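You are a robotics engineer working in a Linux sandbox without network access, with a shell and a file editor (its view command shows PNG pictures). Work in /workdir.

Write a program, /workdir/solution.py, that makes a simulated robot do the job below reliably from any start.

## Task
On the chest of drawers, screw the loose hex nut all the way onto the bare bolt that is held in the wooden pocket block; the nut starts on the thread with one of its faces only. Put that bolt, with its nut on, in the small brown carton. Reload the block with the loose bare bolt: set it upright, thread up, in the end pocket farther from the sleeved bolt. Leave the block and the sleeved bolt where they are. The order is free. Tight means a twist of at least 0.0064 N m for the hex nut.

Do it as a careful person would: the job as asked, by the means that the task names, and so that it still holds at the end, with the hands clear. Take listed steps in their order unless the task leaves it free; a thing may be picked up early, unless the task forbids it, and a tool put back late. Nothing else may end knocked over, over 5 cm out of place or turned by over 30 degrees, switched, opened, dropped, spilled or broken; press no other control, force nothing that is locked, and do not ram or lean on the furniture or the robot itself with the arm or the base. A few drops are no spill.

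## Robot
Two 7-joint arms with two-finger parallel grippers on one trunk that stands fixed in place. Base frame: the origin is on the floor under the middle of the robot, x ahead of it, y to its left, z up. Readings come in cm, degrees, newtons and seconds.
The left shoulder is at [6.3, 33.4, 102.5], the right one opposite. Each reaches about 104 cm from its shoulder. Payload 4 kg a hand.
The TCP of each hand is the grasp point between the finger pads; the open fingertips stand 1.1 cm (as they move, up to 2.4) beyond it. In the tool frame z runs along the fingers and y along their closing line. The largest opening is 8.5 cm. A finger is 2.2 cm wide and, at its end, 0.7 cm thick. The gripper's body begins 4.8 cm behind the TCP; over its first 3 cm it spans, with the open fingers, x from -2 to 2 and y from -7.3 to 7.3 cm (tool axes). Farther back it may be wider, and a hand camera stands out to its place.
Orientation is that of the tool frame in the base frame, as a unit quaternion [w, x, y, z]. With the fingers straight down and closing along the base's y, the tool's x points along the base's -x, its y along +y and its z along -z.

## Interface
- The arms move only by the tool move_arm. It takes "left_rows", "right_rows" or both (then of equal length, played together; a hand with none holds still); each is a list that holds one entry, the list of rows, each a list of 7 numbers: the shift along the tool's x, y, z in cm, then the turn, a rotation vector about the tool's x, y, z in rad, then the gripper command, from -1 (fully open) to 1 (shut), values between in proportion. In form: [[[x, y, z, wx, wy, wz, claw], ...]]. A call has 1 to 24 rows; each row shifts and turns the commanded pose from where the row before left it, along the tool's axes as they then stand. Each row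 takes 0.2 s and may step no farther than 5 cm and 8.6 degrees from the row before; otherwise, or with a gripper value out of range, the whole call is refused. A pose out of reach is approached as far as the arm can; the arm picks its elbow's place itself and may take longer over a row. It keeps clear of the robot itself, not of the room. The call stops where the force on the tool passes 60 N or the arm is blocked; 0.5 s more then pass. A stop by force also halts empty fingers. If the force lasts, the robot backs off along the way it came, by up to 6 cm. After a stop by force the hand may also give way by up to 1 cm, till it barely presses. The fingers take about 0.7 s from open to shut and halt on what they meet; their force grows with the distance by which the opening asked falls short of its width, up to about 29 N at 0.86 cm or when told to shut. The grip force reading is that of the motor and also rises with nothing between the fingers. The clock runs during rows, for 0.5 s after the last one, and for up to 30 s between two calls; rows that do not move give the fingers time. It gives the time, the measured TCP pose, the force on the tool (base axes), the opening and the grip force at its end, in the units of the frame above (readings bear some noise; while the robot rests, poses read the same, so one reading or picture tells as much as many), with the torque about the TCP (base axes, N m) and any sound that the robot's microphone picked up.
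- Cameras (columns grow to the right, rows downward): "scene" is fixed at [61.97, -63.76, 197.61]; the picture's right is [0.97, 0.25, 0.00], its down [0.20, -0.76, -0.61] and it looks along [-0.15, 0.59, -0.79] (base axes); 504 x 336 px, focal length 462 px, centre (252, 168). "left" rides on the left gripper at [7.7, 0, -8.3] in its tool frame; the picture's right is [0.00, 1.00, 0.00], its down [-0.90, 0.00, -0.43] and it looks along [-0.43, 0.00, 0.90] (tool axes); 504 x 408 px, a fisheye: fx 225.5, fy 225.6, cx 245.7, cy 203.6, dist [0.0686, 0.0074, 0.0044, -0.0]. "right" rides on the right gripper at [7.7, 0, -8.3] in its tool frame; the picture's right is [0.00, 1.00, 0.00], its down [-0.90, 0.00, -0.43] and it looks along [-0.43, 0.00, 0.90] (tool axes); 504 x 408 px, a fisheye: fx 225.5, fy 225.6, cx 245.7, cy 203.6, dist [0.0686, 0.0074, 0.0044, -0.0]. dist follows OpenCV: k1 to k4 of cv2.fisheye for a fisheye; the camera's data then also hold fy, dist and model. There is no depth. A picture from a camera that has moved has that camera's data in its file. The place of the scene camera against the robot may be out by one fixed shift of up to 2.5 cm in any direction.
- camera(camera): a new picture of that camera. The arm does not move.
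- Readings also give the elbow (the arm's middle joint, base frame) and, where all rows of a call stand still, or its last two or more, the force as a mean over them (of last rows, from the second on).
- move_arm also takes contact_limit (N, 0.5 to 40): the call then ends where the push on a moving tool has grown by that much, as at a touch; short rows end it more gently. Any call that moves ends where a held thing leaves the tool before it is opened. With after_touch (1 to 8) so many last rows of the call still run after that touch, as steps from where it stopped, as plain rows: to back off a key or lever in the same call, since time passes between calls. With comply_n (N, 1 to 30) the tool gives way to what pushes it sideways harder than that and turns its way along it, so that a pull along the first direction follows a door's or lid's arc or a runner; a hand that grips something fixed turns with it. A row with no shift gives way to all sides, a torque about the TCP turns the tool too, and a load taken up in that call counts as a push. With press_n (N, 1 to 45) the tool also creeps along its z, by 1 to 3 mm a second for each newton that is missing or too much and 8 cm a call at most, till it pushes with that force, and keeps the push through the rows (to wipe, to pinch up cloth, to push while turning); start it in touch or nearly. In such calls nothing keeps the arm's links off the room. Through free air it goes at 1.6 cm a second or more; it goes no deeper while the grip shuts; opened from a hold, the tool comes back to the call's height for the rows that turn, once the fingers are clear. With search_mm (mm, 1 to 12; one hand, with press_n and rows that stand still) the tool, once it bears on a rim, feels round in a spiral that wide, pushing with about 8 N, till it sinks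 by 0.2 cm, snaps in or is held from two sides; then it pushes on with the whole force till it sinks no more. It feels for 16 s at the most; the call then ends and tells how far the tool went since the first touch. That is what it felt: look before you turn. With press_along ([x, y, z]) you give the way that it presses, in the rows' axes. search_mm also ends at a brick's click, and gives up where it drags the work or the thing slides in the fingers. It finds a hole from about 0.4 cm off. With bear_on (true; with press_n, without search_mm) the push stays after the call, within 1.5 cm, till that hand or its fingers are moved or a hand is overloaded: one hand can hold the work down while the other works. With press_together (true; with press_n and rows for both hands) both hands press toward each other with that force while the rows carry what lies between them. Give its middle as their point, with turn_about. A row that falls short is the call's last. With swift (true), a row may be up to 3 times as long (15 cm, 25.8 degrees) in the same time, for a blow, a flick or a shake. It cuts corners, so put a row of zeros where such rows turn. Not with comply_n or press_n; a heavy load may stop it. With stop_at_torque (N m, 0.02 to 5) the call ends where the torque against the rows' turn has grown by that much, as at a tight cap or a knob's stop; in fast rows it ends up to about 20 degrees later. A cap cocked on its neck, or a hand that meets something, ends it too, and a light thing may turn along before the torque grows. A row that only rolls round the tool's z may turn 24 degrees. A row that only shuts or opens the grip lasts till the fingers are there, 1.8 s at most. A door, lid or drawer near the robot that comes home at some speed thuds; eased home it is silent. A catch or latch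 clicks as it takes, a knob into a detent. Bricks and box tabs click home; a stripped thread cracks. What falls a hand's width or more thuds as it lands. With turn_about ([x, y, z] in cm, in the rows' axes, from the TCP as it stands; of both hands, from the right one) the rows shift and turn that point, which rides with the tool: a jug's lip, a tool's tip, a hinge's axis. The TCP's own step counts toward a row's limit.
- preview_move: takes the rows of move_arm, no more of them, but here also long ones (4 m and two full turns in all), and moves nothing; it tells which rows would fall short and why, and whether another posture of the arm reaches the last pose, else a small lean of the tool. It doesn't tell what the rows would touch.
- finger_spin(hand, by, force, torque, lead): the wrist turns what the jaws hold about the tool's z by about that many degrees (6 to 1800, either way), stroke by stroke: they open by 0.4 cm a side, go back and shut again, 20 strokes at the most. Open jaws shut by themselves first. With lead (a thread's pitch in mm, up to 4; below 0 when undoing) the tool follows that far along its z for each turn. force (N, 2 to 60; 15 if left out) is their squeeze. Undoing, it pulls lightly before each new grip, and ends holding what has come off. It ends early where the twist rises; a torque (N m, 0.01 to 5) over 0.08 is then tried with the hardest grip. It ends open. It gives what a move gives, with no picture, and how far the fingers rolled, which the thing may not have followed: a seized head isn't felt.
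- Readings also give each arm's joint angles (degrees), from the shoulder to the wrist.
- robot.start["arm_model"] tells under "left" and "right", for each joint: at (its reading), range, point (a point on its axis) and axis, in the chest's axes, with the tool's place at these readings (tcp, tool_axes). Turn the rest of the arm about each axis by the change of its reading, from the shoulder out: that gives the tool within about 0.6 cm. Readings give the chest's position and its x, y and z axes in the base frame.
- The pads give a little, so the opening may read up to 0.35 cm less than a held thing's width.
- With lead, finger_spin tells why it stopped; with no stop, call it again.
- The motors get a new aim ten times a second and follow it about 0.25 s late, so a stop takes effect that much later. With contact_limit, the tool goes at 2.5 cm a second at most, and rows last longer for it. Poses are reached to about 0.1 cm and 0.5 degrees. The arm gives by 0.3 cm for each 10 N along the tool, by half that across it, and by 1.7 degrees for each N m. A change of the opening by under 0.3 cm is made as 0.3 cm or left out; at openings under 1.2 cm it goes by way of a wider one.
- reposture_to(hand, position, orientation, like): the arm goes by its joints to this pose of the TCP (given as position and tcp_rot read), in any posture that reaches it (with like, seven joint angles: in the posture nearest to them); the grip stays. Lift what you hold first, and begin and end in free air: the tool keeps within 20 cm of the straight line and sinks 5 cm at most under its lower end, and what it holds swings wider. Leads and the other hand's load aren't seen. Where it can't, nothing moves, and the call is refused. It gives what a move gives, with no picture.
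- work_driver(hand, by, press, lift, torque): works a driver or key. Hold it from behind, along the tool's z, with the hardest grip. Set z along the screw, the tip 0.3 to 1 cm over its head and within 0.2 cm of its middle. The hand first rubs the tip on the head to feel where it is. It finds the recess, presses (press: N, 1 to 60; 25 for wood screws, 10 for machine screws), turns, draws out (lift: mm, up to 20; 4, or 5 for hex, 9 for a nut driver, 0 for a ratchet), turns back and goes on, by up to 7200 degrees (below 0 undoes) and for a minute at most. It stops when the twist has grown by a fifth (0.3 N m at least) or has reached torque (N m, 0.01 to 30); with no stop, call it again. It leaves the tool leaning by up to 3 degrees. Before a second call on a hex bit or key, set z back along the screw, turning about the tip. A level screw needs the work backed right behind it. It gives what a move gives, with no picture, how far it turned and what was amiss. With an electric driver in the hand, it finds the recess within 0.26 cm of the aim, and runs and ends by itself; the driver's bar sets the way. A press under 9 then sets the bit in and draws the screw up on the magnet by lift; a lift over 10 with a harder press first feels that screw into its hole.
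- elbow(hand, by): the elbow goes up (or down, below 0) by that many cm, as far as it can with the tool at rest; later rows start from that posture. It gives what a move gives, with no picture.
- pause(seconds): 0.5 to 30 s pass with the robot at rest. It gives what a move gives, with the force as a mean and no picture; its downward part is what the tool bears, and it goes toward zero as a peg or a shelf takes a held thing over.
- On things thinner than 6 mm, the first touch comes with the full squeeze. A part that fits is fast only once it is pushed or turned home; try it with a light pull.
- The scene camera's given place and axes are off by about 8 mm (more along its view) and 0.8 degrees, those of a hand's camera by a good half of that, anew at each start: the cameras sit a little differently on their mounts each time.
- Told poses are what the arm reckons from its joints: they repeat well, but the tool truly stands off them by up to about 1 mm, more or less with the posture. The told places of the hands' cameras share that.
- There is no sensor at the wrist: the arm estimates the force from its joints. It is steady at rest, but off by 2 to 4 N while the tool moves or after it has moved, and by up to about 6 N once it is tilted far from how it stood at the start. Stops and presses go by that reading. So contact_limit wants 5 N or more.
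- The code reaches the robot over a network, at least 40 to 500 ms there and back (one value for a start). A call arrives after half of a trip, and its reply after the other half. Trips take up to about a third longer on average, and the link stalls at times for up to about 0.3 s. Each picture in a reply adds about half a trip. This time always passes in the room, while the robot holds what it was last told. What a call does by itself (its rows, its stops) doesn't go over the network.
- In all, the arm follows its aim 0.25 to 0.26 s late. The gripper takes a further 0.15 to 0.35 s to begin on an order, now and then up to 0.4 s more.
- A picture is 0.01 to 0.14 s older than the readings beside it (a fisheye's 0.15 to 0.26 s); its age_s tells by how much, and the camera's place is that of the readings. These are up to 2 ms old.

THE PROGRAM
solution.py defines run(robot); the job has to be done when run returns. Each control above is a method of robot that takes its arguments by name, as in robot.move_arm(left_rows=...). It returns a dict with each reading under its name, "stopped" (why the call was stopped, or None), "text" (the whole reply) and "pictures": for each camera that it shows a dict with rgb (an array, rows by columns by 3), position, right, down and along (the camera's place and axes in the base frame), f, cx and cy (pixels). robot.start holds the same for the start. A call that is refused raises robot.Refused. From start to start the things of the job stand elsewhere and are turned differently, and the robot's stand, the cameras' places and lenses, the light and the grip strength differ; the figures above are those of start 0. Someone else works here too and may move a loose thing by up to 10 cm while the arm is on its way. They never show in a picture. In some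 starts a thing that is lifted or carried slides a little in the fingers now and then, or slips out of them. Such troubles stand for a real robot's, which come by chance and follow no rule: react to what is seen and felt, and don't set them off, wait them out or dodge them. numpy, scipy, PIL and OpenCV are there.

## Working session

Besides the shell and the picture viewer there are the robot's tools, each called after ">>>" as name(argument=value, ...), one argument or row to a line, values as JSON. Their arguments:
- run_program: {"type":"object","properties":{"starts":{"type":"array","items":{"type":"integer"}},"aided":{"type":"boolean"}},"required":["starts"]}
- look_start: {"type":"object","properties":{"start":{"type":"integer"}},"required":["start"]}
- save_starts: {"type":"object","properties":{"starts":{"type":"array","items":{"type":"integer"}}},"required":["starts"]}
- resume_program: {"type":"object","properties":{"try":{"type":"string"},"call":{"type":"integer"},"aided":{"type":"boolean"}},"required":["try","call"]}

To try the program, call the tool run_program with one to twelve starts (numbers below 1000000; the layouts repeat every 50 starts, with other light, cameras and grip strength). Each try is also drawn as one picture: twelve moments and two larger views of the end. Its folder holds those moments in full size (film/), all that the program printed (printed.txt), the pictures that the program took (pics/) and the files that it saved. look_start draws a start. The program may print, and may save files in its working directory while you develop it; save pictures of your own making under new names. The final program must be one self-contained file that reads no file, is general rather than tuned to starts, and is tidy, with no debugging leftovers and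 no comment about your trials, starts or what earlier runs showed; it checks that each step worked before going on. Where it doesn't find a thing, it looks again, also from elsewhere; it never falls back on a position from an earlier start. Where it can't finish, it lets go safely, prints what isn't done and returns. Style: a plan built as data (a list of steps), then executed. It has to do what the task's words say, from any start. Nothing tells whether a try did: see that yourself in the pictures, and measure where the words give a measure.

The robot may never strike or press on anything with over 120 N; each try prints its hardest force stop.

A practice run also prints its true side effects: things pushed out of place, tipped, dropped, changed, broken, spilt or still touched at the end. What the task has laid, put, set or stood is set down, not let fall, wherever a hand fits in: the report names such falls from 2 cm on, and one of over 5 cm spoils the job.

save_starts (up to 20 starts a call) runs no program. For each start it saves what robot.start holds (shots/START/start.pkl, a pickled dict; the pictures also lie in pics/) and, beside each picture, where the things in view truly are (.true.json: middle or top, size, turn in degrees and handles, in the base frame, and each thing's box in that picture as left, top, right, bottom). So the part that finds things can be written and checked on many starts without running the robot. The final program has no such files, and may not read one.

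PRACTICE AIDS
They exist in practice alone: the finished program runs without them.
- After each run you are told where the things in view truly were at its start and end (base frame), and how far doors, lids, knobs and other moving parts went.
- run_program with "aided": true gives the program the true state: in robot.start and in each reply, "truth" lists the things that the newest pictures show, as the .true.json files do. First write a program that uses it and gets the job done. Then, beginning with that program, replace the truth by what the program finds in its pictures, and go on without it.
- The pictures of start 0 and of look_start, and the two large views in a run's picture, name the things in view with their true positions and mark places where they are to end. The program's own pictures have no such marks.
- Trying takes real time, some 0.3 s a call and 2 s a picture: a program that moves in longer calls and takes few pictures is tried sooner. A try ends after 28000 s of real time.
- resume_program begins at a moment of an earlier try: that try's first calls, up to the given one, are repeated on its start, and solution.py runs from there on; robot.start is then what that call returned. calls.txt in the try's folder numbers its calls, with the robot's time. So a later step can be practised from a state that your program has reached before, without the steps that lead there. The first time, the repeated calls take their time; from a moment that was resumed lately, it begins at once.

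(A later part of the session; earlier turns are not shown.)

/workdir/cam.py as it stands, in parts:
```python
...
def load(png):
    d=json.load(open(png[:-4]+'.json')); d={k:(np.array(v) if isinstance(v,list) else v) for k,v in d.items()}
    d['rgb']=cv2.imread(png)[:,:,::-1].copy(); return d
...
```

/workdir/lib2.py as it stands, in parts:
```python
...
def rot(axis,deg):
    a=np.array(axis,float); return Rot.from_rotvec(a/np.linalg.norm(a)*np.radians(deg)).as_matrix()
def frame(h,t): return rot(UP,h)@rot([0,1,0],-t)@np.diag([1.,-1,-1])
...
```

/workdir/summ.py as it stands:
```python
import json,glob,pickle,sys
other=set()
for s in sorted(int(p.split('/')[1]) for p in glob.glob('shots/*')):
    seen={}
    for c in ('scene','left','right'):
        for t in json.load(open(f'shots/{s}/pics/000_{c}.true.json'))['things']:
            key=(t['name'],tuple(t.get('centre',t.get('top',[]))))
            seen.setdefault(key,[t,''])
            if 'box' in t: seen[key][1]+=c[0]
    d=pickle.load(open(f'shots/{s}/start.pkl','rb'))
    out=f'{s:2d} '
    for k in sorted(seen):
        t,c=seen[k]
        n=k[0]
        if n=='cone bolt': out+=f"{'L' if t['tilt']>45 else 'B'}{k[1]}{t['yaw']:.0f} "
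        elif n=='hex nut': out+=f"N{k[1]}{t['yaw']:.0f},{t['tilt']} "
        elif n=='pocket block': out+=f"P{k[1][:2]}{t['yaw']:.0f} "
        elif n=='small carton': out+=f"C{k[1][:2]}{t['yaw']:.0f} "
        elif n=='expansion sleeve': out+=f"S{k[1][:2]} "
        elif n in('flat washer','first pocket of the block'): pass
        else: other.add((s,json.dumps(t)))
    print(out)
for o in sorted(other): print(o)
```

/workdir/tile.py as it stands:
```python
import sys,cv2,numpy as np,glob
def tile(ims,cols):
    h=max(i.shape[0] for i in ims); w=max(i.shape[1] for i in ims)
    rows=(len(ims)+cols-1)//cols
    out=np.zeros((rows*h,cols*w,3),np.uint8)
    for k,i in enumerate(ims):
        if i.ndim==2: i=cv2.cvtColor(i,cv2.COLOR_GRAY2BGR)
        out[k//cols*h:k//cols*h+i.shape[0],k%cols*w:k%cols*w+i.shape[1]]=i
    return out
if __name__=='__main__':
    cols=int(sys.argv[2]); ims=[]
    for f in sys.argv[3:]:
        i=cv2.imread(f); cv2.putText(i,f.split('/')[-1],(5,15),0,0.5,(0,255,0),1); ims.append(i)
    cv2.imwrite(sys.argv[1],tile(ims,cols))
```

View /workdir/start0/pics/000_scene.png

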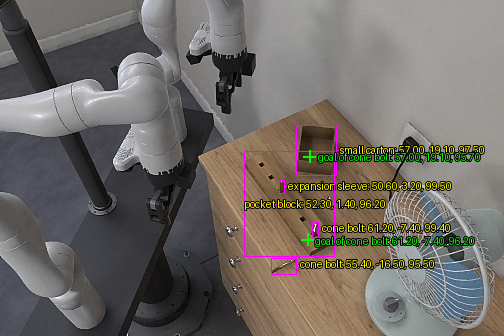

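```bash
cd /workdir; python3 summ.py | cut -c1-220; ls runs/*/pics | head -120 | tr '\n' ' '
```

```text
 0 L(55.4, -16.5, 95.5)-45 B(61.2, -7.4, 99.4)135 S(50.6, 3.2) P(52.3, 1.4)135 C(57.0, 19.1)-84 
 1 L(55.4, -23.6, 95.5)-45 B(61.2, -14.5, 99.4)135 S(50.6, -3.9) N(62.9, -2.1, 95.3)45,0 P(52.3, -5.6)135 C(51.0, 17.2)-67 
 2 L(55.4, -23.6, 95.5)-45 B(61.2, -14.5, 99.4)135 S(50.6, -3.9) N(62.9, -2.1, 95.3)45,0 P(52.3, -5.6)135 C(55.4, 18.7)-151 
 3 L(66.0, -20.1, 95.5)-45 B(71.8, -10.9, 99.4)135 S(61.2, -0.3) P(62.9, -2.1)135 C(63.6, 24.7)-15 
 4 L(51.9, -20.1, 95.5)-45 B(57.6, -11.0, 99.4)135 S(47.0, -0.4) N(59.4, 1.4, 95.3)45,0 P(48.8, -2.1)135 C(50.3, 28.4)36 
 5 L(55.4, -23.6, 95.5)-45 B(61.2, -14.5, 99.4)135 S(50.6, -3.9) N(62.9, -2.1, 95.3)45,0 P(52.3, -5.6)135 C(52.3, 17.6)139 
 6 L(55.4, -23.6, 95.5)-45 B(61.2, -14.5, 99.4)135 S(50.6, -3.9) N(62.9, -2.1, 95.3)45,0 P(52.3, -5.6)135 C(56.8, 25.4)41 
 7 L(62.5, -16.5, 95.5)-45 B(68.2, -7.4, 99.4)135 S(57.6, 3.2) P(59.4, 1.4)135 C(70.1, 23.3)98 
 8 L(59.0, -20.1, 95.5)-45 B(64.7, -10.9, 99.4)135 S(54.1, -0.3) N(66.5, 1.4, 95.3)45,0 P(55.9, -2.1)135 C(59.8, 24.1)-104 
 9 L(66.0, -20.1, 95.5)-45 B(71.8, -10.9, 99.4)135 S(61.2, -0.3) P(62.9, -2.1)135 C(67.7, 19.0)167 
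10 L(51.9, -20.1, 95.5)-45 B(57.6, -10.9, 99.4)135 S(47.0, -0.3) N(59.4, 1.4, 95.3)45,0 P(48.8, -2.1)135 C(53.7, 19.0)13 
11 L(62.5, -23.6, 95.5)-45 B(68.2, -14.5, 99.4)135 S(57.6, -3.9) N(70.0, -2.1, 95.3)45,0 P(59.4, -5.6)135 C(55.1, 18.9)21 
12 L(66.0, -20.1, 95.5)-45 B(71.8, -10.9, 99.4)135 S(61.2, -0.3) P(62.9, -2.1)135 C(63.8, 17.1)-63 
13 L(55.4, -23.6, 95.5)-45 B(61.2, -14.5, 99.4)135 S(50.6, -3.9) N(62.9, -2.1, 95.3)45,0 P(52.3, -5.7)135 C(63.6, 14.5)56 
14 L(62.5, -16.5, 95.5)-45 B(68.2, -7.4, 99.4)135 S(57.6, 3.2) P(59.4, 1.4)135 C(68.1, 20.2)-8 
15 L(59.0, -13.0, 95.5)-45 B(64.7, -3.9, 99.4)135 S(54.1, 6.7) N(66.5, 8.5, 95.3)45,0 P(55.9, 4.9)135 C(55.8, 27.1)-178 
16 L(66.0, -20.1, 95.5)-45 B(71.8, -10.9, 99.4)135 S(61.2, -0.3) P(62.9, -2.1)135 C(63.0, 19.6)91 
17 L(51.9, -20.1, 95.5)-45 B(57.6, -10.9, 99.4)135 S(47.0, -0.3) N(59.4, 1.4, 95.3)45,0 P(48.8, -2.1)135 C(55.6, 18.1)-56 
18 L(59.0, -27.2, 95.5)-45 B(64.7, -18.0, 99.4)135 S(54.1, -7.4) N(66.5, -5.6, 95.3)45,0 P(55.9, -9.2)135 C(68.0, 11.3)-2 
19 L(55.4, -23.6, 95.5)-45 B(61.2, -14.5, 99.4)135 S(50.6, -3.9) N(62.9, -2.1, 95.3)45,0 P(52.3, -5.6)135 C(65.5, 15.1)139 
20 L(62.5, -23.6, 95.5)-45 B(68.2, -14.5, 99.4)135 S(57.6, -3.9) N(70.0, -2.1, 95.3)45,0 P(59.4, -5.6)135 C(64.0, 16.9)45 
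21 L(59.0, -13.0, 95.5)-45 B(64.7, -3.9, 99.4)135 S(54.1, 6.7) N(66.5, 8.5, 95.3)45,0 P(55.9, 5.0)135 C(65.0, 28.8)80 
22 L(55.4, -23.6, 95.5)-45 B(61.2, -14.5, 99.4)135 S(50.6, -3.9) N(62.9, -2.1, 95.3)45,0 P(52.3, -5.6)135 C(65.5, 11.2)43 
23 L(62.5, -23.6, 95.5)-45 B(68.2, -14.5, 99.4)135 S(57.6, -3.9) N(70.0, -2.1, 95.3)45,0 P(59.4, -5.6)135 C(54.0, 20.2)-135 
24 L(55.4, -23.6, 95.5)-45 B(61.2, -14.5, 99.4)135 S(50.6, -3.9) N(62.9, -2.1, 95.3)45,0 P(52.3, -5.6)135 C(48.9, 15.6)-69 
25 L(59.0, -27.2, 95.5)-45 B(64.7, -18.0, 99.4)135 S(54.1, -7.4) N(66.5, -5.6, 95.3)45,0 P(55.9, -9.2)135 C(68.4, 13.5)111 
26 L(62.5, -23.6, 95.5)-45 B(68.2, -14.5, 99.4)135 S(57.6, -3.9) N(70.0, -2.1, 95.3)45,0 P(59.4, -5.6)135 C(60.4, 15.4)90 
27 L(51.9, -20.1, 95.5)-45 B(57.6, -10.9, 99.4)135 S(47.0, -0.3) N(59.4, 1.4, 95.3)45,0 P(48.8, -2.1)135 C(55.5, 11.8)-157 
28 L(55.4, -16.5, 95.5)-45 B(61.2, -7.4, 99.4)135 S(50.6, 3.2) N(62.9, 5.0, 95.3)45,0 P(52.3, 1.4)135 C(57.6, 14.5)-150 
29 L(62.5, -16.6, 95.5)-45 B(68.2, -7.4, 99.4)135 S(57.6, 3.2) P(59.4, 1.4)135 C(61.8, 27.2)47 
30 L(59.0, -27.2, 95.5)-45 B(64.7, -18.0, 99.4)135 S(54.1, -7.4) N(66.5, -5.6, 95.3)45,0 P(55.9, -9.2)135 C(69.4, 6.7)164 
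31 L(62.5, -16.5, 95.5)-45 B(68.2, -7.4, 99.4)135 S(57.6, 3.2) N(70.0, 5.0, 95.3)45,0 P(59.4, 1.4)135 C(57.8, 21.6)-93 
32 L(62.5, -23.6, 95.5)-45 B(68.2, -14.5, 99.4)135 S(57.6, -3.9) N(70.0, -2.1, 95.3)45,0 P(59.4, -5.6)135 C(66.2, 18.1)-151 
33 L(59.0, -20.1, 95.5)-45 B(64.7, -10.9, 99.4)135 S(54.1, -0.3) N(66.5, 1.4, 95.3)45,0 P(55.9, -2.1)135 C(66.4, 20.4)5 
34 L(62.5, -16.5, 95.5)-45 B(68.2, -7.4, 99.4)135 S(57.6, 3.2) N(70.0, 5.0, 95.3)45,0 P(59.4, 1.4)135 C(74.7, 16.5)-40 
35 L(55.4, -16.6, 95.5)-45 B(61.2, -7.4, 99.4)135 S(50.6, 3.2) N(62.9, 4.9, 95.3)45,0 P(52.3, 1.4)135 C(53.7, 23.3)-82 
36 L(62.5, -23.6, 95.5)-45 B(68.2, -14.5, 99.4)135 S(57.6, -3.9) N(70.0, -2.1, 95.3)45,0 P(59.4, -5.6)135 C(55.9, 16.1)-113 
37 L(59.0, -20.1, 95.5)-45 B(64.7, -11.0, 99.4)135 S(54.1, -0.4) N(66.5, 1.4, 95.3)45,0 P(55.9, -2.1)135 C(64.7, 16.6)72 
38 L(62.5, -16.5, 95.5)-45 B(68.2, -7.4, 99.4)135 S(57.6, 3.2) N(70.0, 5.0, 95.3)45,0 P(59.4, 1.4)135 C(58.1, 27.7)102 
39 L(59.0, -20.1, 95.5)-45 B(64.7, -10.9, 99.4)135 S(54.1, -0.3) N(66.5, 1.4, 95.3)45,0 P(55.9, -2.1)135 C(55.8, 18.2)123 
40 L(59.0, -20.1, 95.5)-45 B(64.7, -10.9, 99.4)135 S(54.1, -0.3) N(66.5, 1.4, 95.3)45,0 P(55.9, -2.1)135 C(68.4, 19.0)-149 
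41 L(59.0, -13.0, 95.5)-45 B(64.7, -3.9, 99.4)135 S(54.1, 6.7) N(66.5, 8.5, 95.3)45,0 P(55.9, 4.9)135 C(70.0, 23.6)-113 
42 L(62.5, -16.6, 95.5)-45 B(68.2, -7.4, 99.4)135 S(57.6, 3.2) N(70.0, 4.9, 95.3)45,0 P(59.4, 1.4)135 C(75.6, 20.7)-139 
43 L(59.0, -20.1, 95.5)-45 B(64.7, -10.9, 99.4)135 S(54.1, -0.3) N(66.5, 1.4, 95.3)45,0 P(55.9, -2.1)135 C(52.4, 22.8)124 
44 L(59.0, -20.1, 95.5)-45 B(64.7, -10.9, 99.4)135 S(54.1, -0.3) N(66.5, 1.4, 95.3)45,0 P(55.9, -2.1)135 C(56.6, 18.7)157 
45 L(66.0, -20.1, 95.5)-45 B(71.8, -10.9, 99.4)135 S(61.2, -0.3) P(62.9, -2.1)135 C(75.4, 18.8)-96 
46 L(59.0, -20.1, 95.5)-45 B(64.7, -10.9, 99.4)135 S(54.1, -0.3) N(66.5, 1.4, 95.3)45,0 P(55.9, -2.1)135 C(62.5, 20.4)18 
47 L(55.4, -16.5, 95.5)-45 B(61.2, -7.4, 99.4)135 S(50.6, 3.2) N(62.9, 5.0, 95.3)45,0 P(52.3, 1.4)135 C(64.3, 21.6)-93 
48 L(66.0, -20.1, 95.5)-45 B(71.8, -10.9, 99.4)135 S(61.2, -0.3) N(73.5, 1.4, 95.3)45,0 P(62.9, -2.1)135 C(62.9, 20.0)-86 
49 L(62.5, -16.6, 95.5)-45 B(68.2, -7.4, 99.4)135 S(57.6, 3.2) N(70.0, 4.9, 95.3)45,0 P(59.4, 1.4)135 C(70.6, 21.7)115 
(4, '{"name": "desk fan plug", "centre": [76.9, 13.3, 109.0], "size": [3.6, 4.0, 4.3], "yaw": -45.0, "tilt": 90, "foot_top_z": [107.0, 111.0], "box": [425, 183, 446, 210]}')
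(5, '{"name": "desk fan plug", "centre": [80.5, 9.8, 109.0], "size": [3.6, 4.0, 4.3], "yaw": -45.0, "tilt": 90, "foot_top_z": [107.0, 111.0], "box": [412, 272, 434, 301]}')
(6, '{"name": "desk fan vanes", "centre": [82.6, -26.8, 121.5], "moves": "turns", "axis": [0.82, 0.57, 0.0], "pivot": [84.7, -25.3, 121.5], "now": 0.0, "shut_open": [0.0, 180.0], "box": [402, 178, 504, 336]}')
(6, '{"name": "sleeved and washered bolt", "centre": [50.6, -3.9, 99.4], "size": [1.2, 1.2, 6.5], "yaw": -165.0, "tilt": 0, "foot_top_z": [96.2, 102.7]}')
(10, '{"name": "desk fan plug", "centre": [76.9, 13.3, 109.0], "size": [3.6, 4.0, 4.3], "yaw": -45.0, "tilt": 90, "foot_top_z": [107.0, 111.0], "box": [403, 298, 428, 331]}')
(13, '{"name": "desk fan plug", "centre": [80.5, 9.8, 109.0], "size": [3.6, 4.0, 4.3], "yaw": -45.0, "tilt": 90, "foot_top_z": [107.0, 111.0], "box": [420, 185, 445, 212]}')
(17, '{"name": "desk fan plug", "centre": [76.9, 13.3, 109.0], "size": [3.6, 4.0, 4.3], "yaw": -45.0, "tilt": 90, "foot_top_z": [107.0, 111.0], "box": [439, 234, 466, 269]}')
(19, '{"name": "desk fan plug", "centre": [80.5, 9.8, 109.0], "size": [3.6, 4.0, 4.3], "yaw": -45.0, "tilt": 90, "foot_top_z": [107.0, 111.0], "box": [361, 115, 381, 138]}')
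(22, '{"name": "desk fan plug", "centre": [80.5, 9.8, 109.0], "size": [3.6, 4.0, 4.3], "yaw": -45.0, "tilt": 90, "foot_top_z": [107.0, 111.0], "box": [431, 142, 456, 171]}')
(24, '{"name": "desk fan plug", "centre": [80.5, 9.8, 109.0], "size": [3.6, 4.0, 4.3], "yaw": -45.0, "tilt": 90, "foot_top_z": [107.0, 111.0], "box": [465, 260, 494, 292]}')
(24, '{"name": "desk fan vanes", "centre": [82.6, -26.8, 121.5], "moves": "turns", "axis": [0.82, 0.57, 0.0], "pivot": [84.7, -25.3, 121.5], "now": 0.0, "shut_open": [0.0, 180.0]}')
(24, '{"name": "sleeved and washered bolt", "centre": [50.6, -3.9, 99.4], "size": [1.2, 1.2, 6.5], "yaw": -165.0, "tilt": 0, "foot_top_z": [96.2, 102.7]}')
(27, '{"name": "desk fan plug", "centre": [76.9, 13.3, 109.0], "size": [3.6, 4.0, 4.3], "yaw": -45.0, "tilt": 90, "foot_top_z": [107.0, 111.0], "box": [458, 183, 488, 215]}')
(30, '{"name": "desk fan plug", "centre": [84.0, 6.2, 109.0], "size": [3.6, 4.0, 4.3], "yaw": -45.0, "tilt": 90, "foot_top_z": [107.0, 111.0], "box": [422, 207, 447, 239]}')
runs/004_start4/pics: 000_left.json 000_left.png 000_right.json 000_right.png 000_scene.json 000_scene.png 002_right.json 002_right.png  runs/005_start4/pics: 000_left.json 000_left.png 000_right.json 000_right.png 000_scene.json 000_scene.png 003_right.json 003_right.png 006_right.json 006_right.png 010_right.json 010_right.png 012_right.json 012_right.png 016_right.json 016_right.png 018_right.json 018_right.png 022_right.json 022_right.png 024_right.json 024_right.png 028_right.json 028_right.png 029_scene.json 029_scene.png  runs/006_start4/pics: 000_left.json 000_left.png 000_right.json 000_right.png 000_scene.json 000_scene.png 006_right.json 006_right.png 009_right.json 009_right.png 012_right.json 012_right.png 015_right.json 015_right.png 017_right.json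 017_right.png 020_right.json 020_right.png 022_right.json 022_right.png 025_right.json 025_right.png 028_right.json 028_right.png 031_right.json 031_right.png  runs/007_start4/pics: 034_right.json 034_right.png 037_right.json 037_right.png 040_right.json 040_right.png 043_right.json 043_right.png 046_right.json 046_right.png 048_right.json 048_right.png 050_right.json 050_right.png 052_right.json 052_right.png  runs/008_start3/pics: 000_left.json 000_left.png 000_right.json 000_right.png 000_scene.json 000_scene.png  runs/009_start3/pics: 000_left.json 000_left.png 000_right.json 000_right.png 000_scene.json 000_scene.png 007_left.json 007_left.png 009_left.json 009_left.png 012_left.json 012_left.png 014_left.json 014_left.png 016_left.json 016_left.png 020_left.json 020_left.png 021_scene.json 021_scene.png  runs/010_start3/pics: 000_left.json 000_left.png 000_right.json 000_right.png 000_scene.json 
```

```bash
cd /workdir; grep -E "^(f |rel|  truth)" runs/011_start3/printed.txt | cut -c1-200; echo; grep -E "truth" runs/010_start3/printed.txt | cut -c1-200 | tail -22; ls runs/011_start3; tail -5 runs/010_start3/calls.txt; ls -la --time-style=full-iso runs/*/printed.txt
```

```text
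f 0 Fz 0.9 Mz -0.054 0.05 [-0.1, -0.13, -0.01, 0.05, 0.03, -0.06, -0.03, -0.06, -0.08, -0.08, -0.08, 0.0, -0.07, -0.08, -0.11]
  truth [('cone ', [72.1, -11.3, 99.4], -8.0, 0), ('cone ', [66.0, -20.1, 95.5], -45.0, 92), ('hex n', [72.1, -11.3, 102.5], 70.0, 0)]
rel 78.0
f 10 Fz 4.8 Mz -0.047 0.081 [-0.14, -0.15, -0.13, -0.08, -0.09, 0.01, 0.01, -0.1, -0.09, -0.06, -0.01, 0.17, 0.02, 0.01, -0.08]
  truth [('cone ', [72.1, -11.3, 99.4], -127.0, 0), ('cone ', [66.0, -20.1, 95.5], -45.0, 92), ('hex n', [72.1, -11.3, 102.5], -49.0, 0)]
rel 78.0
f 20 Fz 5.3 Mz -0.106 0.085 [-0.18, -0.13, -0.24, -0.18, -0.14, -0.07, 0.02, -0.06, 0.11, -0.04, -0.13, -0.17, -0.13, -0.16, -0.09]
  truth [('cone ', [72.1, -11.3, 99.4], 112.0, 0), ('cone ', [66.0, -20.1, 95.5], -45.0, 92), ('hex n', [72.1, -11.3, 102.5], -169.0, 0)]
rel 79.0
f 35 Fz 10.2 Mz -0.071 0.068 [-0.19, -0.04, 0.05, -0.06, -0.13, -0.11, 0.01, 0.0, -0.08, -0.03, -0.07, -0.01, -0.18, -0.14, -0.08]
  truth [('cone ', [72.1, -11.3, 99.5], -9.0, 1), ('cone ', [66.0, -20.1, 95.5], -45.0, 92), ('hex n', [72.1, -11.3, 102.5], 69.0, 1)]
rel 78.0
f 0 Fz 0.7 Mz -0.098 0.086 [-0.17, -0.06, -0.13, -0.15, -0.11, -0.05, -0.04, -0.22, -0.05, -0.12, -0.1, -0.22, -0.16, 0.13, -0.02]
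  truth [('cone ', [72.3, -11.3, 99.4], -128.0, 0), ('cone ', [66.0, -20.1, 95.5], -45.0, 92), ('hex n', [72.3, -11.3, 102.5], -50.0, 0)]
rel 78.0
f 35 Fz 9.2 Mz -0.082 0.097 [-0.05, -0.23, -0.21, 0.0, -0.2, -0.25, -0.08, -0.1, 0.07, 0.01, 0.0, 0.03, -0.04, -0.1, -0.08]
  truth [('cone ', [72.3, -11.2, 99.5], 112.0, 0), ('cone ', [66.0, -20.1, 95.5], -45.0, 92), ('hex n', [72.3, -11.2, 102.5], -170.0, 0)]
rel 78.0
f 15 Fz 4.8 Mz -0.087 0.066 [-0.16, -0.21, -0.13, -0.17, -0.14, -0.04, 0.04, -0.07, -0.06, -0.04, 0.01, -0.06, -0.12, -0.06, -0.09]
  truth [('cone ', [72.4, -11.3, 99.4], -9.0, 0), ('cone ', [66.0, -20.1, 95.5], -45.0, 92), ('hex n', [72.4, -11.3, 102.5], 70.0, 0)]
rel 79.0

  truth [('cone ', [71.8, -10.9, 99.4], 135.0, 0), ('cone ', [66.0, -20.1, 95.5], -45.0, 92), ('hex n', [73.5, 1.4, 95.3], 45.0, 0), ('pocke', [62.9, -2.1, 96.2], 135.0, 0)]
  truth [('cone ', [71.8, -10.9, 99.4], 135.0, 0), ('cone ', [66.0, -20.1, 95.5], -45.0, 92), ('hex n', [73.5, 1.4, 95.3], 45.0, 0), ('pocke', [62.9, -2.1, 96.2], 135.0, 0)]
  truth [('cone ', [71.8, -10.9, 99.4], 135.0, 0), ('cone ', [66.0, -20.1, 95.5], -45.0, 92), ('hex n', [73.5, 1.4, 95.3], 45.0, 0), ('pocke', [62.9, -2.1, 96.2], 135.0, 0)]
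  truth [('cone ', [71.8, -10.9, 99.4], 135.0, 0), ('cone ', [66.0, -20.1, 95.5], -45.0, 92), ('hex n', [73.6, 1.4, 95.3], 45.0, 0), ('pocke', [62.9, -2.1, 96.2], 135.0, 0)]
  truth [('cone ', [71.8, -10.9, 99.4], 135.0, 0), ('cone ', [66.0, -20.1, 95.5], -45.0, 92), ('hex n', [73.6, 1.3, 105.4], 45.0, 2), ('pocke', [62.9, -2.1, 96.2], 135.0, 0)]
  truth [('cone ', [71.8, -10.9, 99.4], 135.0, 0), ('cone ', [66.0, -20.1, 95.5], -45.0, 92), ('hex n', [71.8, -11.1, 105.2], 70.0, 2), ('pocke', [62.9, -2.1, 96.2], 135.0, 0)]
  truth [('cone ', [71.8, -11.0, 99.4], 136.0, 0), ('cone ', [66.0, -20.1, 95.5], -45.0, 92), ('hex n', [71.8, -11.0, 103.2], 70.0, 2), ('pocke', [62.9, -2.1, 96.2], 135.0, 0)]
  truth [('cone ', [71.8, -11.0, 99.5], 136.0, 1), ('cone ', [66.0, -20.1, 95.5], -45.0, 92), ('hex n', [71.8, -11.0, 102.9], 70.0, 1), ('pocke', [62.9, -2.1, 96.2], 135.0, 0)]
  truth [('cone ', [71.8, -10.9, 99.4], 130.0, 0), ('cone ', [66.0, -20.1, 95.5], -45.0, 92), ('hex n', [71.8, -10.9, 102.9], -50.0, 0)]
  truth [('cone ', [71.8, -11.0, 99.4], 129.0, 0), ('cone ', [66.0, -20.1, 95.5], -45.0, 92), ('hex n', [71.8, -11.0, 102.9], -170.0, 0)]
  truth [('cone ', [71.8, -11.0, 99.4], 129.0, 0), ('cone ', [66.0, -20.1, 95.5], -45.0, 92), ('hex n', [71.8, -11.0, 102.8], 69.0, 0)]
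  truth [('cone ', [71.8, -11.0, 99.4], 127.0, 0), ('cone ', [66.0, -20.1, 95.5], -45.0, 92), ('hex n', [71.8, -11.0, 102.8], -49.0, 0)]
  truth [('cone ', [71.8, -11.1, 99.4], 126.0, 0), ('cone ', [66.0, -20.1, 95.5], -45.0, 92), ('hex n', [71.8, -11.1, 102.7], -170.0, 0)]
  truth [('cone ', [71.9, -11.1, 99.4], 124.0, 0), ('cone ', [66.0, -20.1, 95.5], -45.0, 92), ('hex n', [71.9, -11.1, 102.7], 70.0, 0)]
  truth [('cone ', [71.9, -11.3, 99.4], 120.0, 0), ('cone ', [66.0, -20.1, 95.5], -45.0, 92), ('hex n', [71.9, -11.3, 102.6], -50.0, 0)]
  truth [('cone ', [71.9, -11.2, 99.4], 120.0, 0), ('cone ', [66.0, -20.1, 95.5], -45.0, 92), ('hex n', [71.9, -11.2, 102.6], -170.0, 0)]
  truth [('cone ', [71.9, -11.2, 99.4], 120.0, 0), ('cone ', [66.0, -20.1, 95.5], -45.0, 92), ('hex n', [71.9, -11.2, 102.6], 70.0, 0)]
  truth [('cone ', [71.9, -11.3, 99.4], 121.0, 0), ('cone ', [66.0, -20.1, 95.5], -45.0, 92), ('hex n', [71.9, -11.3, 102.5], -50.0, 0)]
  truth [('cone ', [71.9, -11.3, 99.4], 112.0, 0), ('cone ', [66.0, -20.1, 95.5], -45.0, 92), ('hex n', [71.9, -11.3, 102.5], -170.0, 0)]
  truth [('cone ', [71.9, -11.3, 99.4], -9.0, 0), ('cone ', [66.0, -20.1, 95.5], -45.0, 92), ('hex n', [71.9, -11.3, 102.5], 69.0, 0)]
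  truth [('cone ', [71.9, -11.3, 99.4], -128.0, 0), ('cone ', [66.0, -20.1, 95.5], -45.0, 92), ('hex n', [71.9, -11.3, 102.5], -49.0, 0)]
  truth [('cone ', [71.9, -11.4, 99.4], 112.0, 0), ('cone ', [66.0, -20.1, 95.5], -45.0, 92), ('hex n', [71.9, -11.4, 102.5], -170.0, 0)]
calls.txt
film
film.png
pics
printed.txt
solution.py
102 201.3 s move_arm
103 202.6 s move_arm
104 202.8 s camera
105 207.0 s move_arm
106 208.5 s move_arm
-rw-r--r-- 1 agent agent  5372 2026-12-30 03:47:54.618177230 +0000 runs/004_start4/printed.txt
-rw-r--r-- 1 agent agent  3972 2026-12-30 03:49:55.582182332 +0000 runs/005_start4/printed.txt
-rw-r--r-- 1 agent agent  5166 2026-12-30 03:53:20.578190979 +0000 runs/006_start4/printed.txt
-rw-r--r-- 1 agent agent  2996 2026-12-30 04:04:40.442219654 +0000 runs/007_start4/printed.txt
-rw-r--r-- 1 agent agent  8294 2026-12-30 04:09:59.786233124 +0000 runs/008_start3/printed.txt
-rw-r--r-- 1 agent agent  1984 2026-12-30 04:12:23.226239174 +0000 runs/009_start3/printed.txt
-rw-r--r-- 1 agent agent 14438 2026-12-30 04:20:32.744136422 +0000 runs/010_start3/printed.txt
-rw-r--r-- 1 agent agent  7601 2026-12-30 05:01:04.730362398 +0000 runs/011_start3/printed.txt
```

```bash
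cd /workdir; python3 -c "
import pickle,json
d=pickle.load(open('shots/3/start.pkl','rb'))
print([k for k in d]); print(json.dumps(d['arm_model'])); print(d['chest position'],d['chest axes'])
import numpy as np
P=[pickle.load(open(f'shots/{s}/start.pkl','rb')) for s in range(50)]
for k in ('left_position','right_position','chest position','left_joint angles','right_joint angles'):
    A=np.array([p[k] for p in P]); print(k,A.min(0),A.max(0))
"; grep -oE "^[a-z0-9 ]+ r t [0-9.]+ \[[^]]*\]|J \[[^]]*\]" runs/010_start3/printed.txt | paste - - | awk 'NR<16 || NR>58' | cut -c1-120; grep -oE "^[a-z0-9 ]+ l t [0-9.]+ \[[^]]*\]|J \[[^]]*\]" runs/009_start3/printed.txt | paste - - | cut -c1-120
```

```text
['stopped', 'text', 'clock', 'left_position', 'left_tcp_rot', 'left_force', 'left_moment', 'left_finger_gap', 'left_gripper_force', 'left_joint angles', 'left_elbow', 'right_position', 'right_tcp_rot', 'right_force', 'right_moment', 'right_finger_gap', 'right_gripper_force', 'right_joint angles', 'right_elbow', 'chest position', 'chest axes', 'pictures', 'arm_model']
{"left": {"at": [32.79, 6.55, -0.52, 65.52, 0.05, 107.93, 146.73], "range": [[-175.0, 175.0], [-126.0, 126.0], [-175.0, 175.0], [2.0, 145.0], [-175.0, 175.0], [-117.0, 117.0], [-175.0, 175.0]], "point": [[6.0, 33.0, -12.84], [6.29, 33.45, 0.0], [8.65, 32.69, 20.9], [10.32, 30.86, 41.8], [26.55, 19.44, 48.22], [34.96, 13.89, 51.48], [34.95, 13.88, 34.74]], "axis": [[0.0, 0.0, -1.0], [0.5416, 0.8407, 0.0], [0.0959, -0.0618, 0.9935], [0.5491, 0.8358, -0.001], [0.7953, -0.5221, 0.3079], [0.5488, 0.8359, -0.0001], [0.0, -0.0001, -1.0]], "slides": [false, false, false, false, false, false, false], "tcp": [34.95, 13.88, 20.53], "tool_axes": [[-1.0, 0.0003, 0.0], [0.0003, 1.0, -0.0001], [0.0, -0.0001, -1.0]]}, "right": {"at":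 [30.1, 0.27, 0.85, 79.67, 0.05, 100.12, 150.91], "range": [[-175.0, 175.0], [-126.0, 126.0], [-175.0, 175.0], [2.0, 145.0], [-175.0, 175.0], [-117.0, 117.0], [-175.0, 175.0]], "point": [[6.0, -33.0, -12.84], [6.27, -33.47, 0.0], [6.67, -33.97, 21.04], [6.45, -33.36, 42.08], [24.04, -22.78, 45.72], [33.13, -17.67, 47.57], [33.12, -17.67, 30.82]], "axis": [[0.0, 0.0, 1.0], [-0.5015, 0.8652, 0.0], [-0.004, -0.0023, -1.0], [-0.4886, 0.8725, -0.0001], [-0.8591, -0.4811, -0.1748], [-0.4885, 0.8726, -0.0009], [0.0004, 0.0013, 1.0]], "slides": [false, false, false, false, false, false, false], "tcp": [33.11, -17.69, 16.62], "tool_axes": [[-1.0, -0.0026, 0.0004], [-0.0026, 1.0, -0.0013], [-0.0004, -0.0013, -1.0]]}}
[0.01, 0.0, 102.48] [[1.0, 0.0002, 0.0], [-0.0002, 1.0, 0.0], [0.0, 0.0, 1.0]]
left_position [ 33.01   4.79 119.02] [ 45.73  17.88 123.01]
right_position [ 31.05 -28.93 119.03] [ 39.11 -10.57 124.91]
chest position [-2.0000e-02 -2.0000e-02  1.0246e+02] [2.000e-02 2.000e-02 1.025e+02]
left_joint angles [ 21.4   0.  -14.5  37.1  -0.3 100.1 138.4] [ 39.5  28.8   2.2  79.9   4.2 114.3 151.1]
right_joint angles [  9.7 -26.9  -6.1  68.8  -0.2  99.9 134. ] [128.7   9.1  82.7  82.8  27.4 111.2 170.4]
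J [17, -2, 11, 76, 0, 105, 174]	go r t 4.8 [ 33.13 -17.7  119.09]
J [29, 0, 0, 80, 0, 100, 81]	go r t 7.5 [ 45.01 -15.08 114.99]
J [20, -4, 6, 98, -17, 60, 36]	grip r t 9.5 [ 44.99 -15.07 115.01]
J [20, -4, 6, 98, -17, 60, 36]	go r t 12.6 [ 73.25   1.03 109.64]
J [24, 45, 7, 38, -18, 70, 26]	go r t 14.6 [73.14  1.08 98.72]
J [24, 45, 4, 57, -19, 51, 32]	go r t 19.1 [73.23  1.08 97.61]
J [24, 46, 4, 58, -19, 49, 32]	go r t 20.6 [73.26  1.09 98.1 ]
J [24, 46, 4, 58, -19, 50, 32]	go r t 21.8 [73.17  1.2  97.73]
J [24, 46, 4, 58, -19, 49, 32]	grip r t 23.1 [73.17  1.19 97.72]
J [24, 46, 4, 58, -19, 49, 32]	go r t 25.1 [ 73.15   1.14 107.75]
J [24, 44, 5, 43, -17, 66, 27]	go r t 27.4 [ 71.55 -11.4  107.59]
J [4, 44, -6, 43, -22, 79, 63]	go r t 28.9 [ 71.54 -11.29 105.66]
J [4, 44, -7, 46, -22, 76, 65]	go r t 30.8 [ 71.56 -11.27 105.37]
J [4, 44, -7, 47, -22, 75, 65]	turn r t 35.5 [ 71.45 -10.69 105.32]
J [41, 56, 44, 28, -8, 91, -68]	ease r t 36.6 [ 71.46 -10.64 105.32]
J [44, 56, 48, 34, -11, 87, -67]	ease r t 176.0 [ 71.27 -10.76 103.81]
J [44, 55, 48, 34, -12, 87, -66]	back r t 181.9 [ 71.58 -12.1  103.79]
J [4, 44, -4, 50, -25, 73, 68]	grip r t 183.3 [ 71.58 -12.09 103.78]
J [4, 44, -4, 50, -25, 73, 68]	turn r t 187.6 [ 71.37 -10.75 103.77]
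J [43, 56, 48, 33, -12, 88, -67]	ease r t 188.8 [ 71.36 -10.76 103.77]
J [43, 56, 48, 33, -12, 88, -67]	back r t 194.6 [ 71.55 -12.11 103.74]
J [4, 44, -4, 50, -24, 73, 68]	grip r t 195.9 [ 71.55 -12.09 103.73]
J [4, 44, -4, 50, -24, 73, 68]	turn r t 200.2 [ 71.34 -10.76 103.7 ]
J [44, 56, 48, 34, -11, 87, -67]	ease r t 201.3 [ 71.33 -10.8  103.7 ]
J [43, 56, 48, 34, -11, 87, -67]	back r t 207.0 [ 71.55 -12.13 103.73]
J [5, 44, -3, 50, -26, 73, 68]	grip r t 208.5 [ 71.55 -12.13 103.71]
J [5, 44, -3, 50, -26, 73, 68]	
J [31.2, 12.0, -0.5, 79.5, 0.2, 88.9, 148.5]	J [31.2, 11.8, -0.4, 79.5, 0.1, 88.8, 148.2]
J [18.3, 7.7, 7.0, 60.2, -1.1, 112.1, 168.2]	J [-61.3, 39.2, -134.5, 84.7, 40.8, 92.1, 164.8]
J [-26.0, 85.9, -155.2, 103.0, 64.7, 85.8, 175.2]	J [34.5, 11.6, 4.0, 79.7, -1.0, 88.7, 104.4]
J [38.0, 11.6, 8.5, 79.9, -1.9, 88.8, 60.3]	J [44.4, 11.6, 16.8, 80.1, -3.5, 88.9, 17.2]
J [48.4, 11.7, 21.3, 80.2, -3.9, 88.8, -27.1]	J [37.7, 11.5, 8.0, 79.9, -1.6, 88.6, 60.0]
J [37.7, 11.5, 8.0, 79.9, -1.6, 88.6, 59.9]	
```

```bash
cd /workdir; cat runs/010_start3/solution.py; python3 tile.py v/a.png 3 $(ls runs/010_start3/pics/*_right.png | sed -n '2,10p')
```

```text
import sys
sys.path.insert(0,'/workdir')
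from lib2 import *
def run(robot):
    a=Arm(robot,'right'); b=Arm(robot,'left')
    nut=np.array([73.51,1.43,95.325]); B=np.array([71.75,-10.94,102.7])
    b.go([35,30,122])
    t=30
    a.go(a.p,frame(110,0)); a.go([45,-15,115],frame(45,t))
    R=frame(45,t)
    low=np.array([-1.1,0,2.38])
    corner=nut+[0,0,-0.325+0.06]-0.2*np.array([np.cos(np.radians(45)),np.sin(np.radians(45)),0])
    p=corner-R@low
    a.grip(2.4)
    a.go(p+[0,0,12],R); tr(robot)
    a.go(p+[0,0,1],R); tr(robot)
    a.go(p-[0,0,.6],R,step=.1,contact_limit=6); tr(robot)
    a.go(p+[0,0,.5]);a.sync()
    a.go(p); a.grip(0); tr(robot)
    held=R.T@(nut-p); print('held',held)
    a.go(p+[0,0,10]); tr(robot)
    h0=20
    R=frame(h0+50,t)
    a.go(B+[0,0,2.5]-R@held,R); tr(robot)
    a.go(B+[0,0,0.6]-R@held,R); tr(robot)
    c=B+[0,0,0.27]
    def pose(h,c,f=0): 
        R=frame(h,t); return (c-R@held+give(R,-f*UP),R)
    a.play([pose(h0+50,c+[0,0,z]) for z in (.2,.1,0)]); tr(robot)
    for k in range(14):
        f=8
        a.play([pose(h0+50,c,f*i/2) for i in (1,2)]+[pose(h0+50-8*i,c-[0,0,.125*8*i/360],f) for i in range(1,16)],tag='turn')
        c=c-[0,0,.125/3]
        a.play([pose(h0-70,c)],tag='ease')
        a.grip(2.4,tag=None); tr(robot,names=('hex nut','cone bolt'))
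        held=np.array([0,0,1.4])
        a.play(a.line(*pose(h0-70,c))+[pose(h0-70+8*i,c) for i in range(1,16)],tag='back')
        a.grip(0)
```

View /workdir/v/a.png

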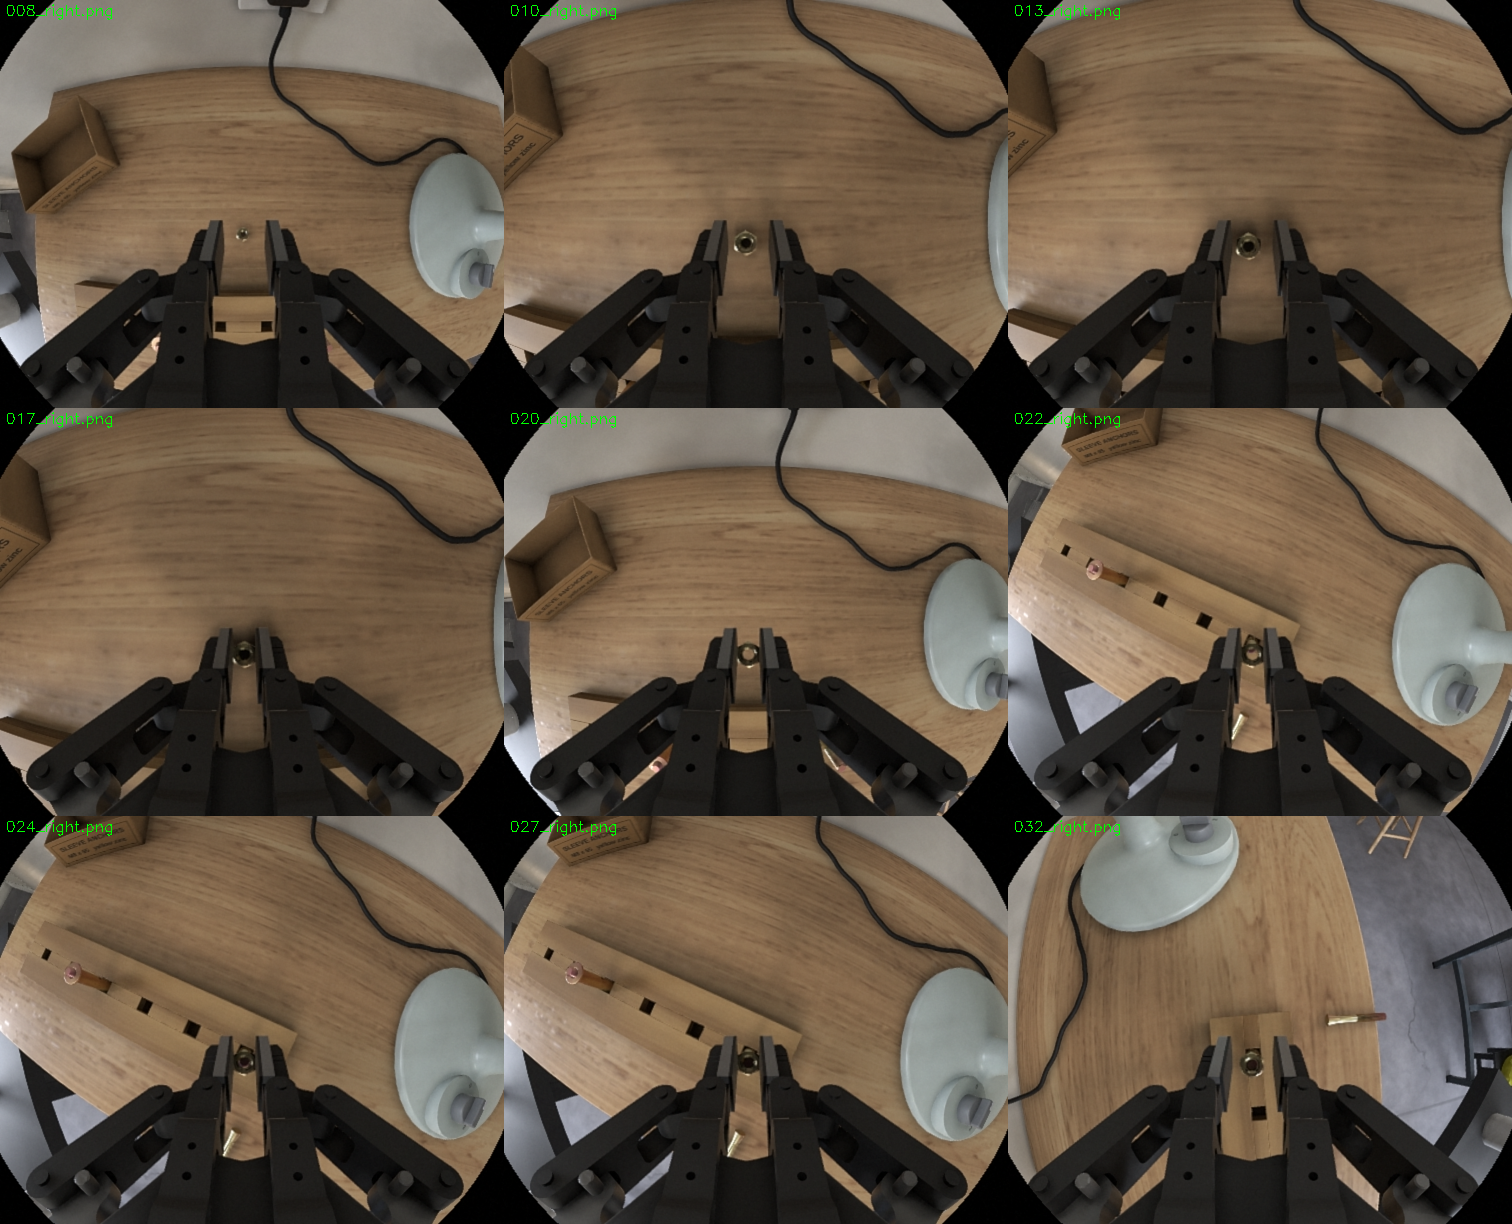

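```bash
cd /workdir; cat > t_ik.py <<'E'
import pickle,numpy as np
from lib2 import *
d=pickle.load(open('shots/3/start.pkl','rb'))
m=d['arm_model']['right']; C=np.array(d['chest position'])
def fk(q):
    R=np.eye(3); t=np.zeros(3); ax=[];pt=[]
    for a,p,dq in zip(np.array(m['axis']),np.array(m['point']),q-np.array(m['at'])):
        ax.append(R@a); pt.append(R@p+t)
        Q=rot(a,dq); t=t+R@(p-Q@p); R=R@Q
    p=R@m['tcp']+t; T=R@np.array(m['tool_axes']).T
    ax=np.array(ax);pt=np.array(pt)
    return p+C,T,np.vstack([np.cross(ax,p-pt).T,ax.T])
def ik(q,p,R,n=4,pull=0,ref=None):
    for i in range(n):
        P,T,J=fk(q); e=np.r_[p-P,Rot.from_matrix(R@T.T).as_rotvec()]
        Ji=np.linalg.pinv(J); dq=np.degrees(Ji@e)
        if pull: dq+=pull*(np.eye(7)-Ji@J)@(ref-q)
        q=q+dq
    return q
for q in ([4,44,-7,47,-22,75,65],[41,56,44,28,-8,91,-68],[24,46,4,58,-19,49,32]): print(fk(np.array(q,float))[0])
for pull,ref in((0,None),(.1,np.array(m['at'])),(.1,np.zeros(7))):
  q=np.array([4,44,-7,47,-22,75,65.])
  for h in range(70,-51,-8):
    R=frame(h,30); q=ik(q,np.array([71.8,-11,102.5])-R@[0,0,1.4],R,4,pull,ref)
  print(q.round())
import glob
for s in range(50):
    d=pickle.load(open(f'shots/{s}/start.pkl','rb'))
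    if abs(d['right_joint angles'][2])>10: print(s,d['right_joint angles'],d['right_position'],d['left_position'],d['right_elbow'])
E
python3 t_ik.py
```

```text
[ 71.49434889 -11.3167856  105.67066527]
[ 71.73718828 -10.33315739 105.2038004 ]
[73.39830775  1.20791176 97.43311698]
[ 43.  56.  45.  32.  -9.  89. -68.]
[ 44.  58.  55.  32. -18.  89. -65.]
[ 37.  54.  23.  31.  10.  89. -74.]
2 [84.5, -8.6, 49.1, 80.6, 6.7, 104.8, 146.0] [31.05, -21.31, 121.39] [35.38, 12.87, 119.13] [6.2, -38.89, 144.18]
6 [125.3, -21.7, 80.7, 77.8, 22.3, 104.7, 140.7] [38.66, -24.89, 119.13] [35.86, 11.35, 121.66] [15.58, -44.59, 141.8]
10 [106.6, -11.9, 62.9, 76.0, 11.3, 109.2, 139.6] [31.35, -20.81, 123.28] [35.67, 12.0, 119.13] [9.2, -40.49, 143.8]
11 [119.3, -21.7, 76.4, 79.6, 21.7, 104.7, 141.9] [37.7, -26.31, 119.05] [35.26, 13.02, 119.07] [14.21, -45.48, 141.81]
22 [104.7, -15.0, 74.4, 81.5, 14.9, 102.2, 152.5] [36.49, -27.95, 119.15] [37.17, 5.69, 119.12] [9.6, -42.69, 143.29]
23 [125.3, -20.5, 82.7, 77.5, 21.0, 104.1, 142.2] [38.82, -24.77, 119.14] [35.17, 13.42, 119.08] [15.11, -43.89, 142.09]
24 [128.5, -26.9, 75.3, 77.7, 27.4, 107.6, 134.0] [38.66, -24.95, 119.09] [36.39, 9.55, 119.1] [18.29, -46.79, 140.3]
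25 [106.3, -20.7, 68.5, 82.8, 19.8, 104.4, 146.0] [35.66, -28.93, 119.03] [37.2, 5.83, 119.09] [10.92, -46.42, 142.09]
26 [106.9, -12.5, 62.3, 74.7, 11.9, 110.8, 139.1] [31.07, -21.25, 124.01] [36.97, 6.89, 119.08] [9.3, -40.99, 143.69]
32 [123.5, -21.3, 80.0, 78.3, 21.7, 104.6, 141.5] [38.37, -25.29, 119.09] [35.72, 11.61, 119.08] [14.99, -44.59, 141.9]
39 [125.7, -20.7, 82.5, 77.4, 21.3, 104.2, 141.8] [38.82, -24.67, 119.16] [34.98, 14.01, 122.57] [15.2, -44.0, 142.11]
45 [128.7, -22.6, 82.0, 76.8, 23.3, 105.1, 139.1] [39.11, -24.15, 119.12] [36.06, 10.67, 119.03] [16.61, -44.5, 141.61]
```

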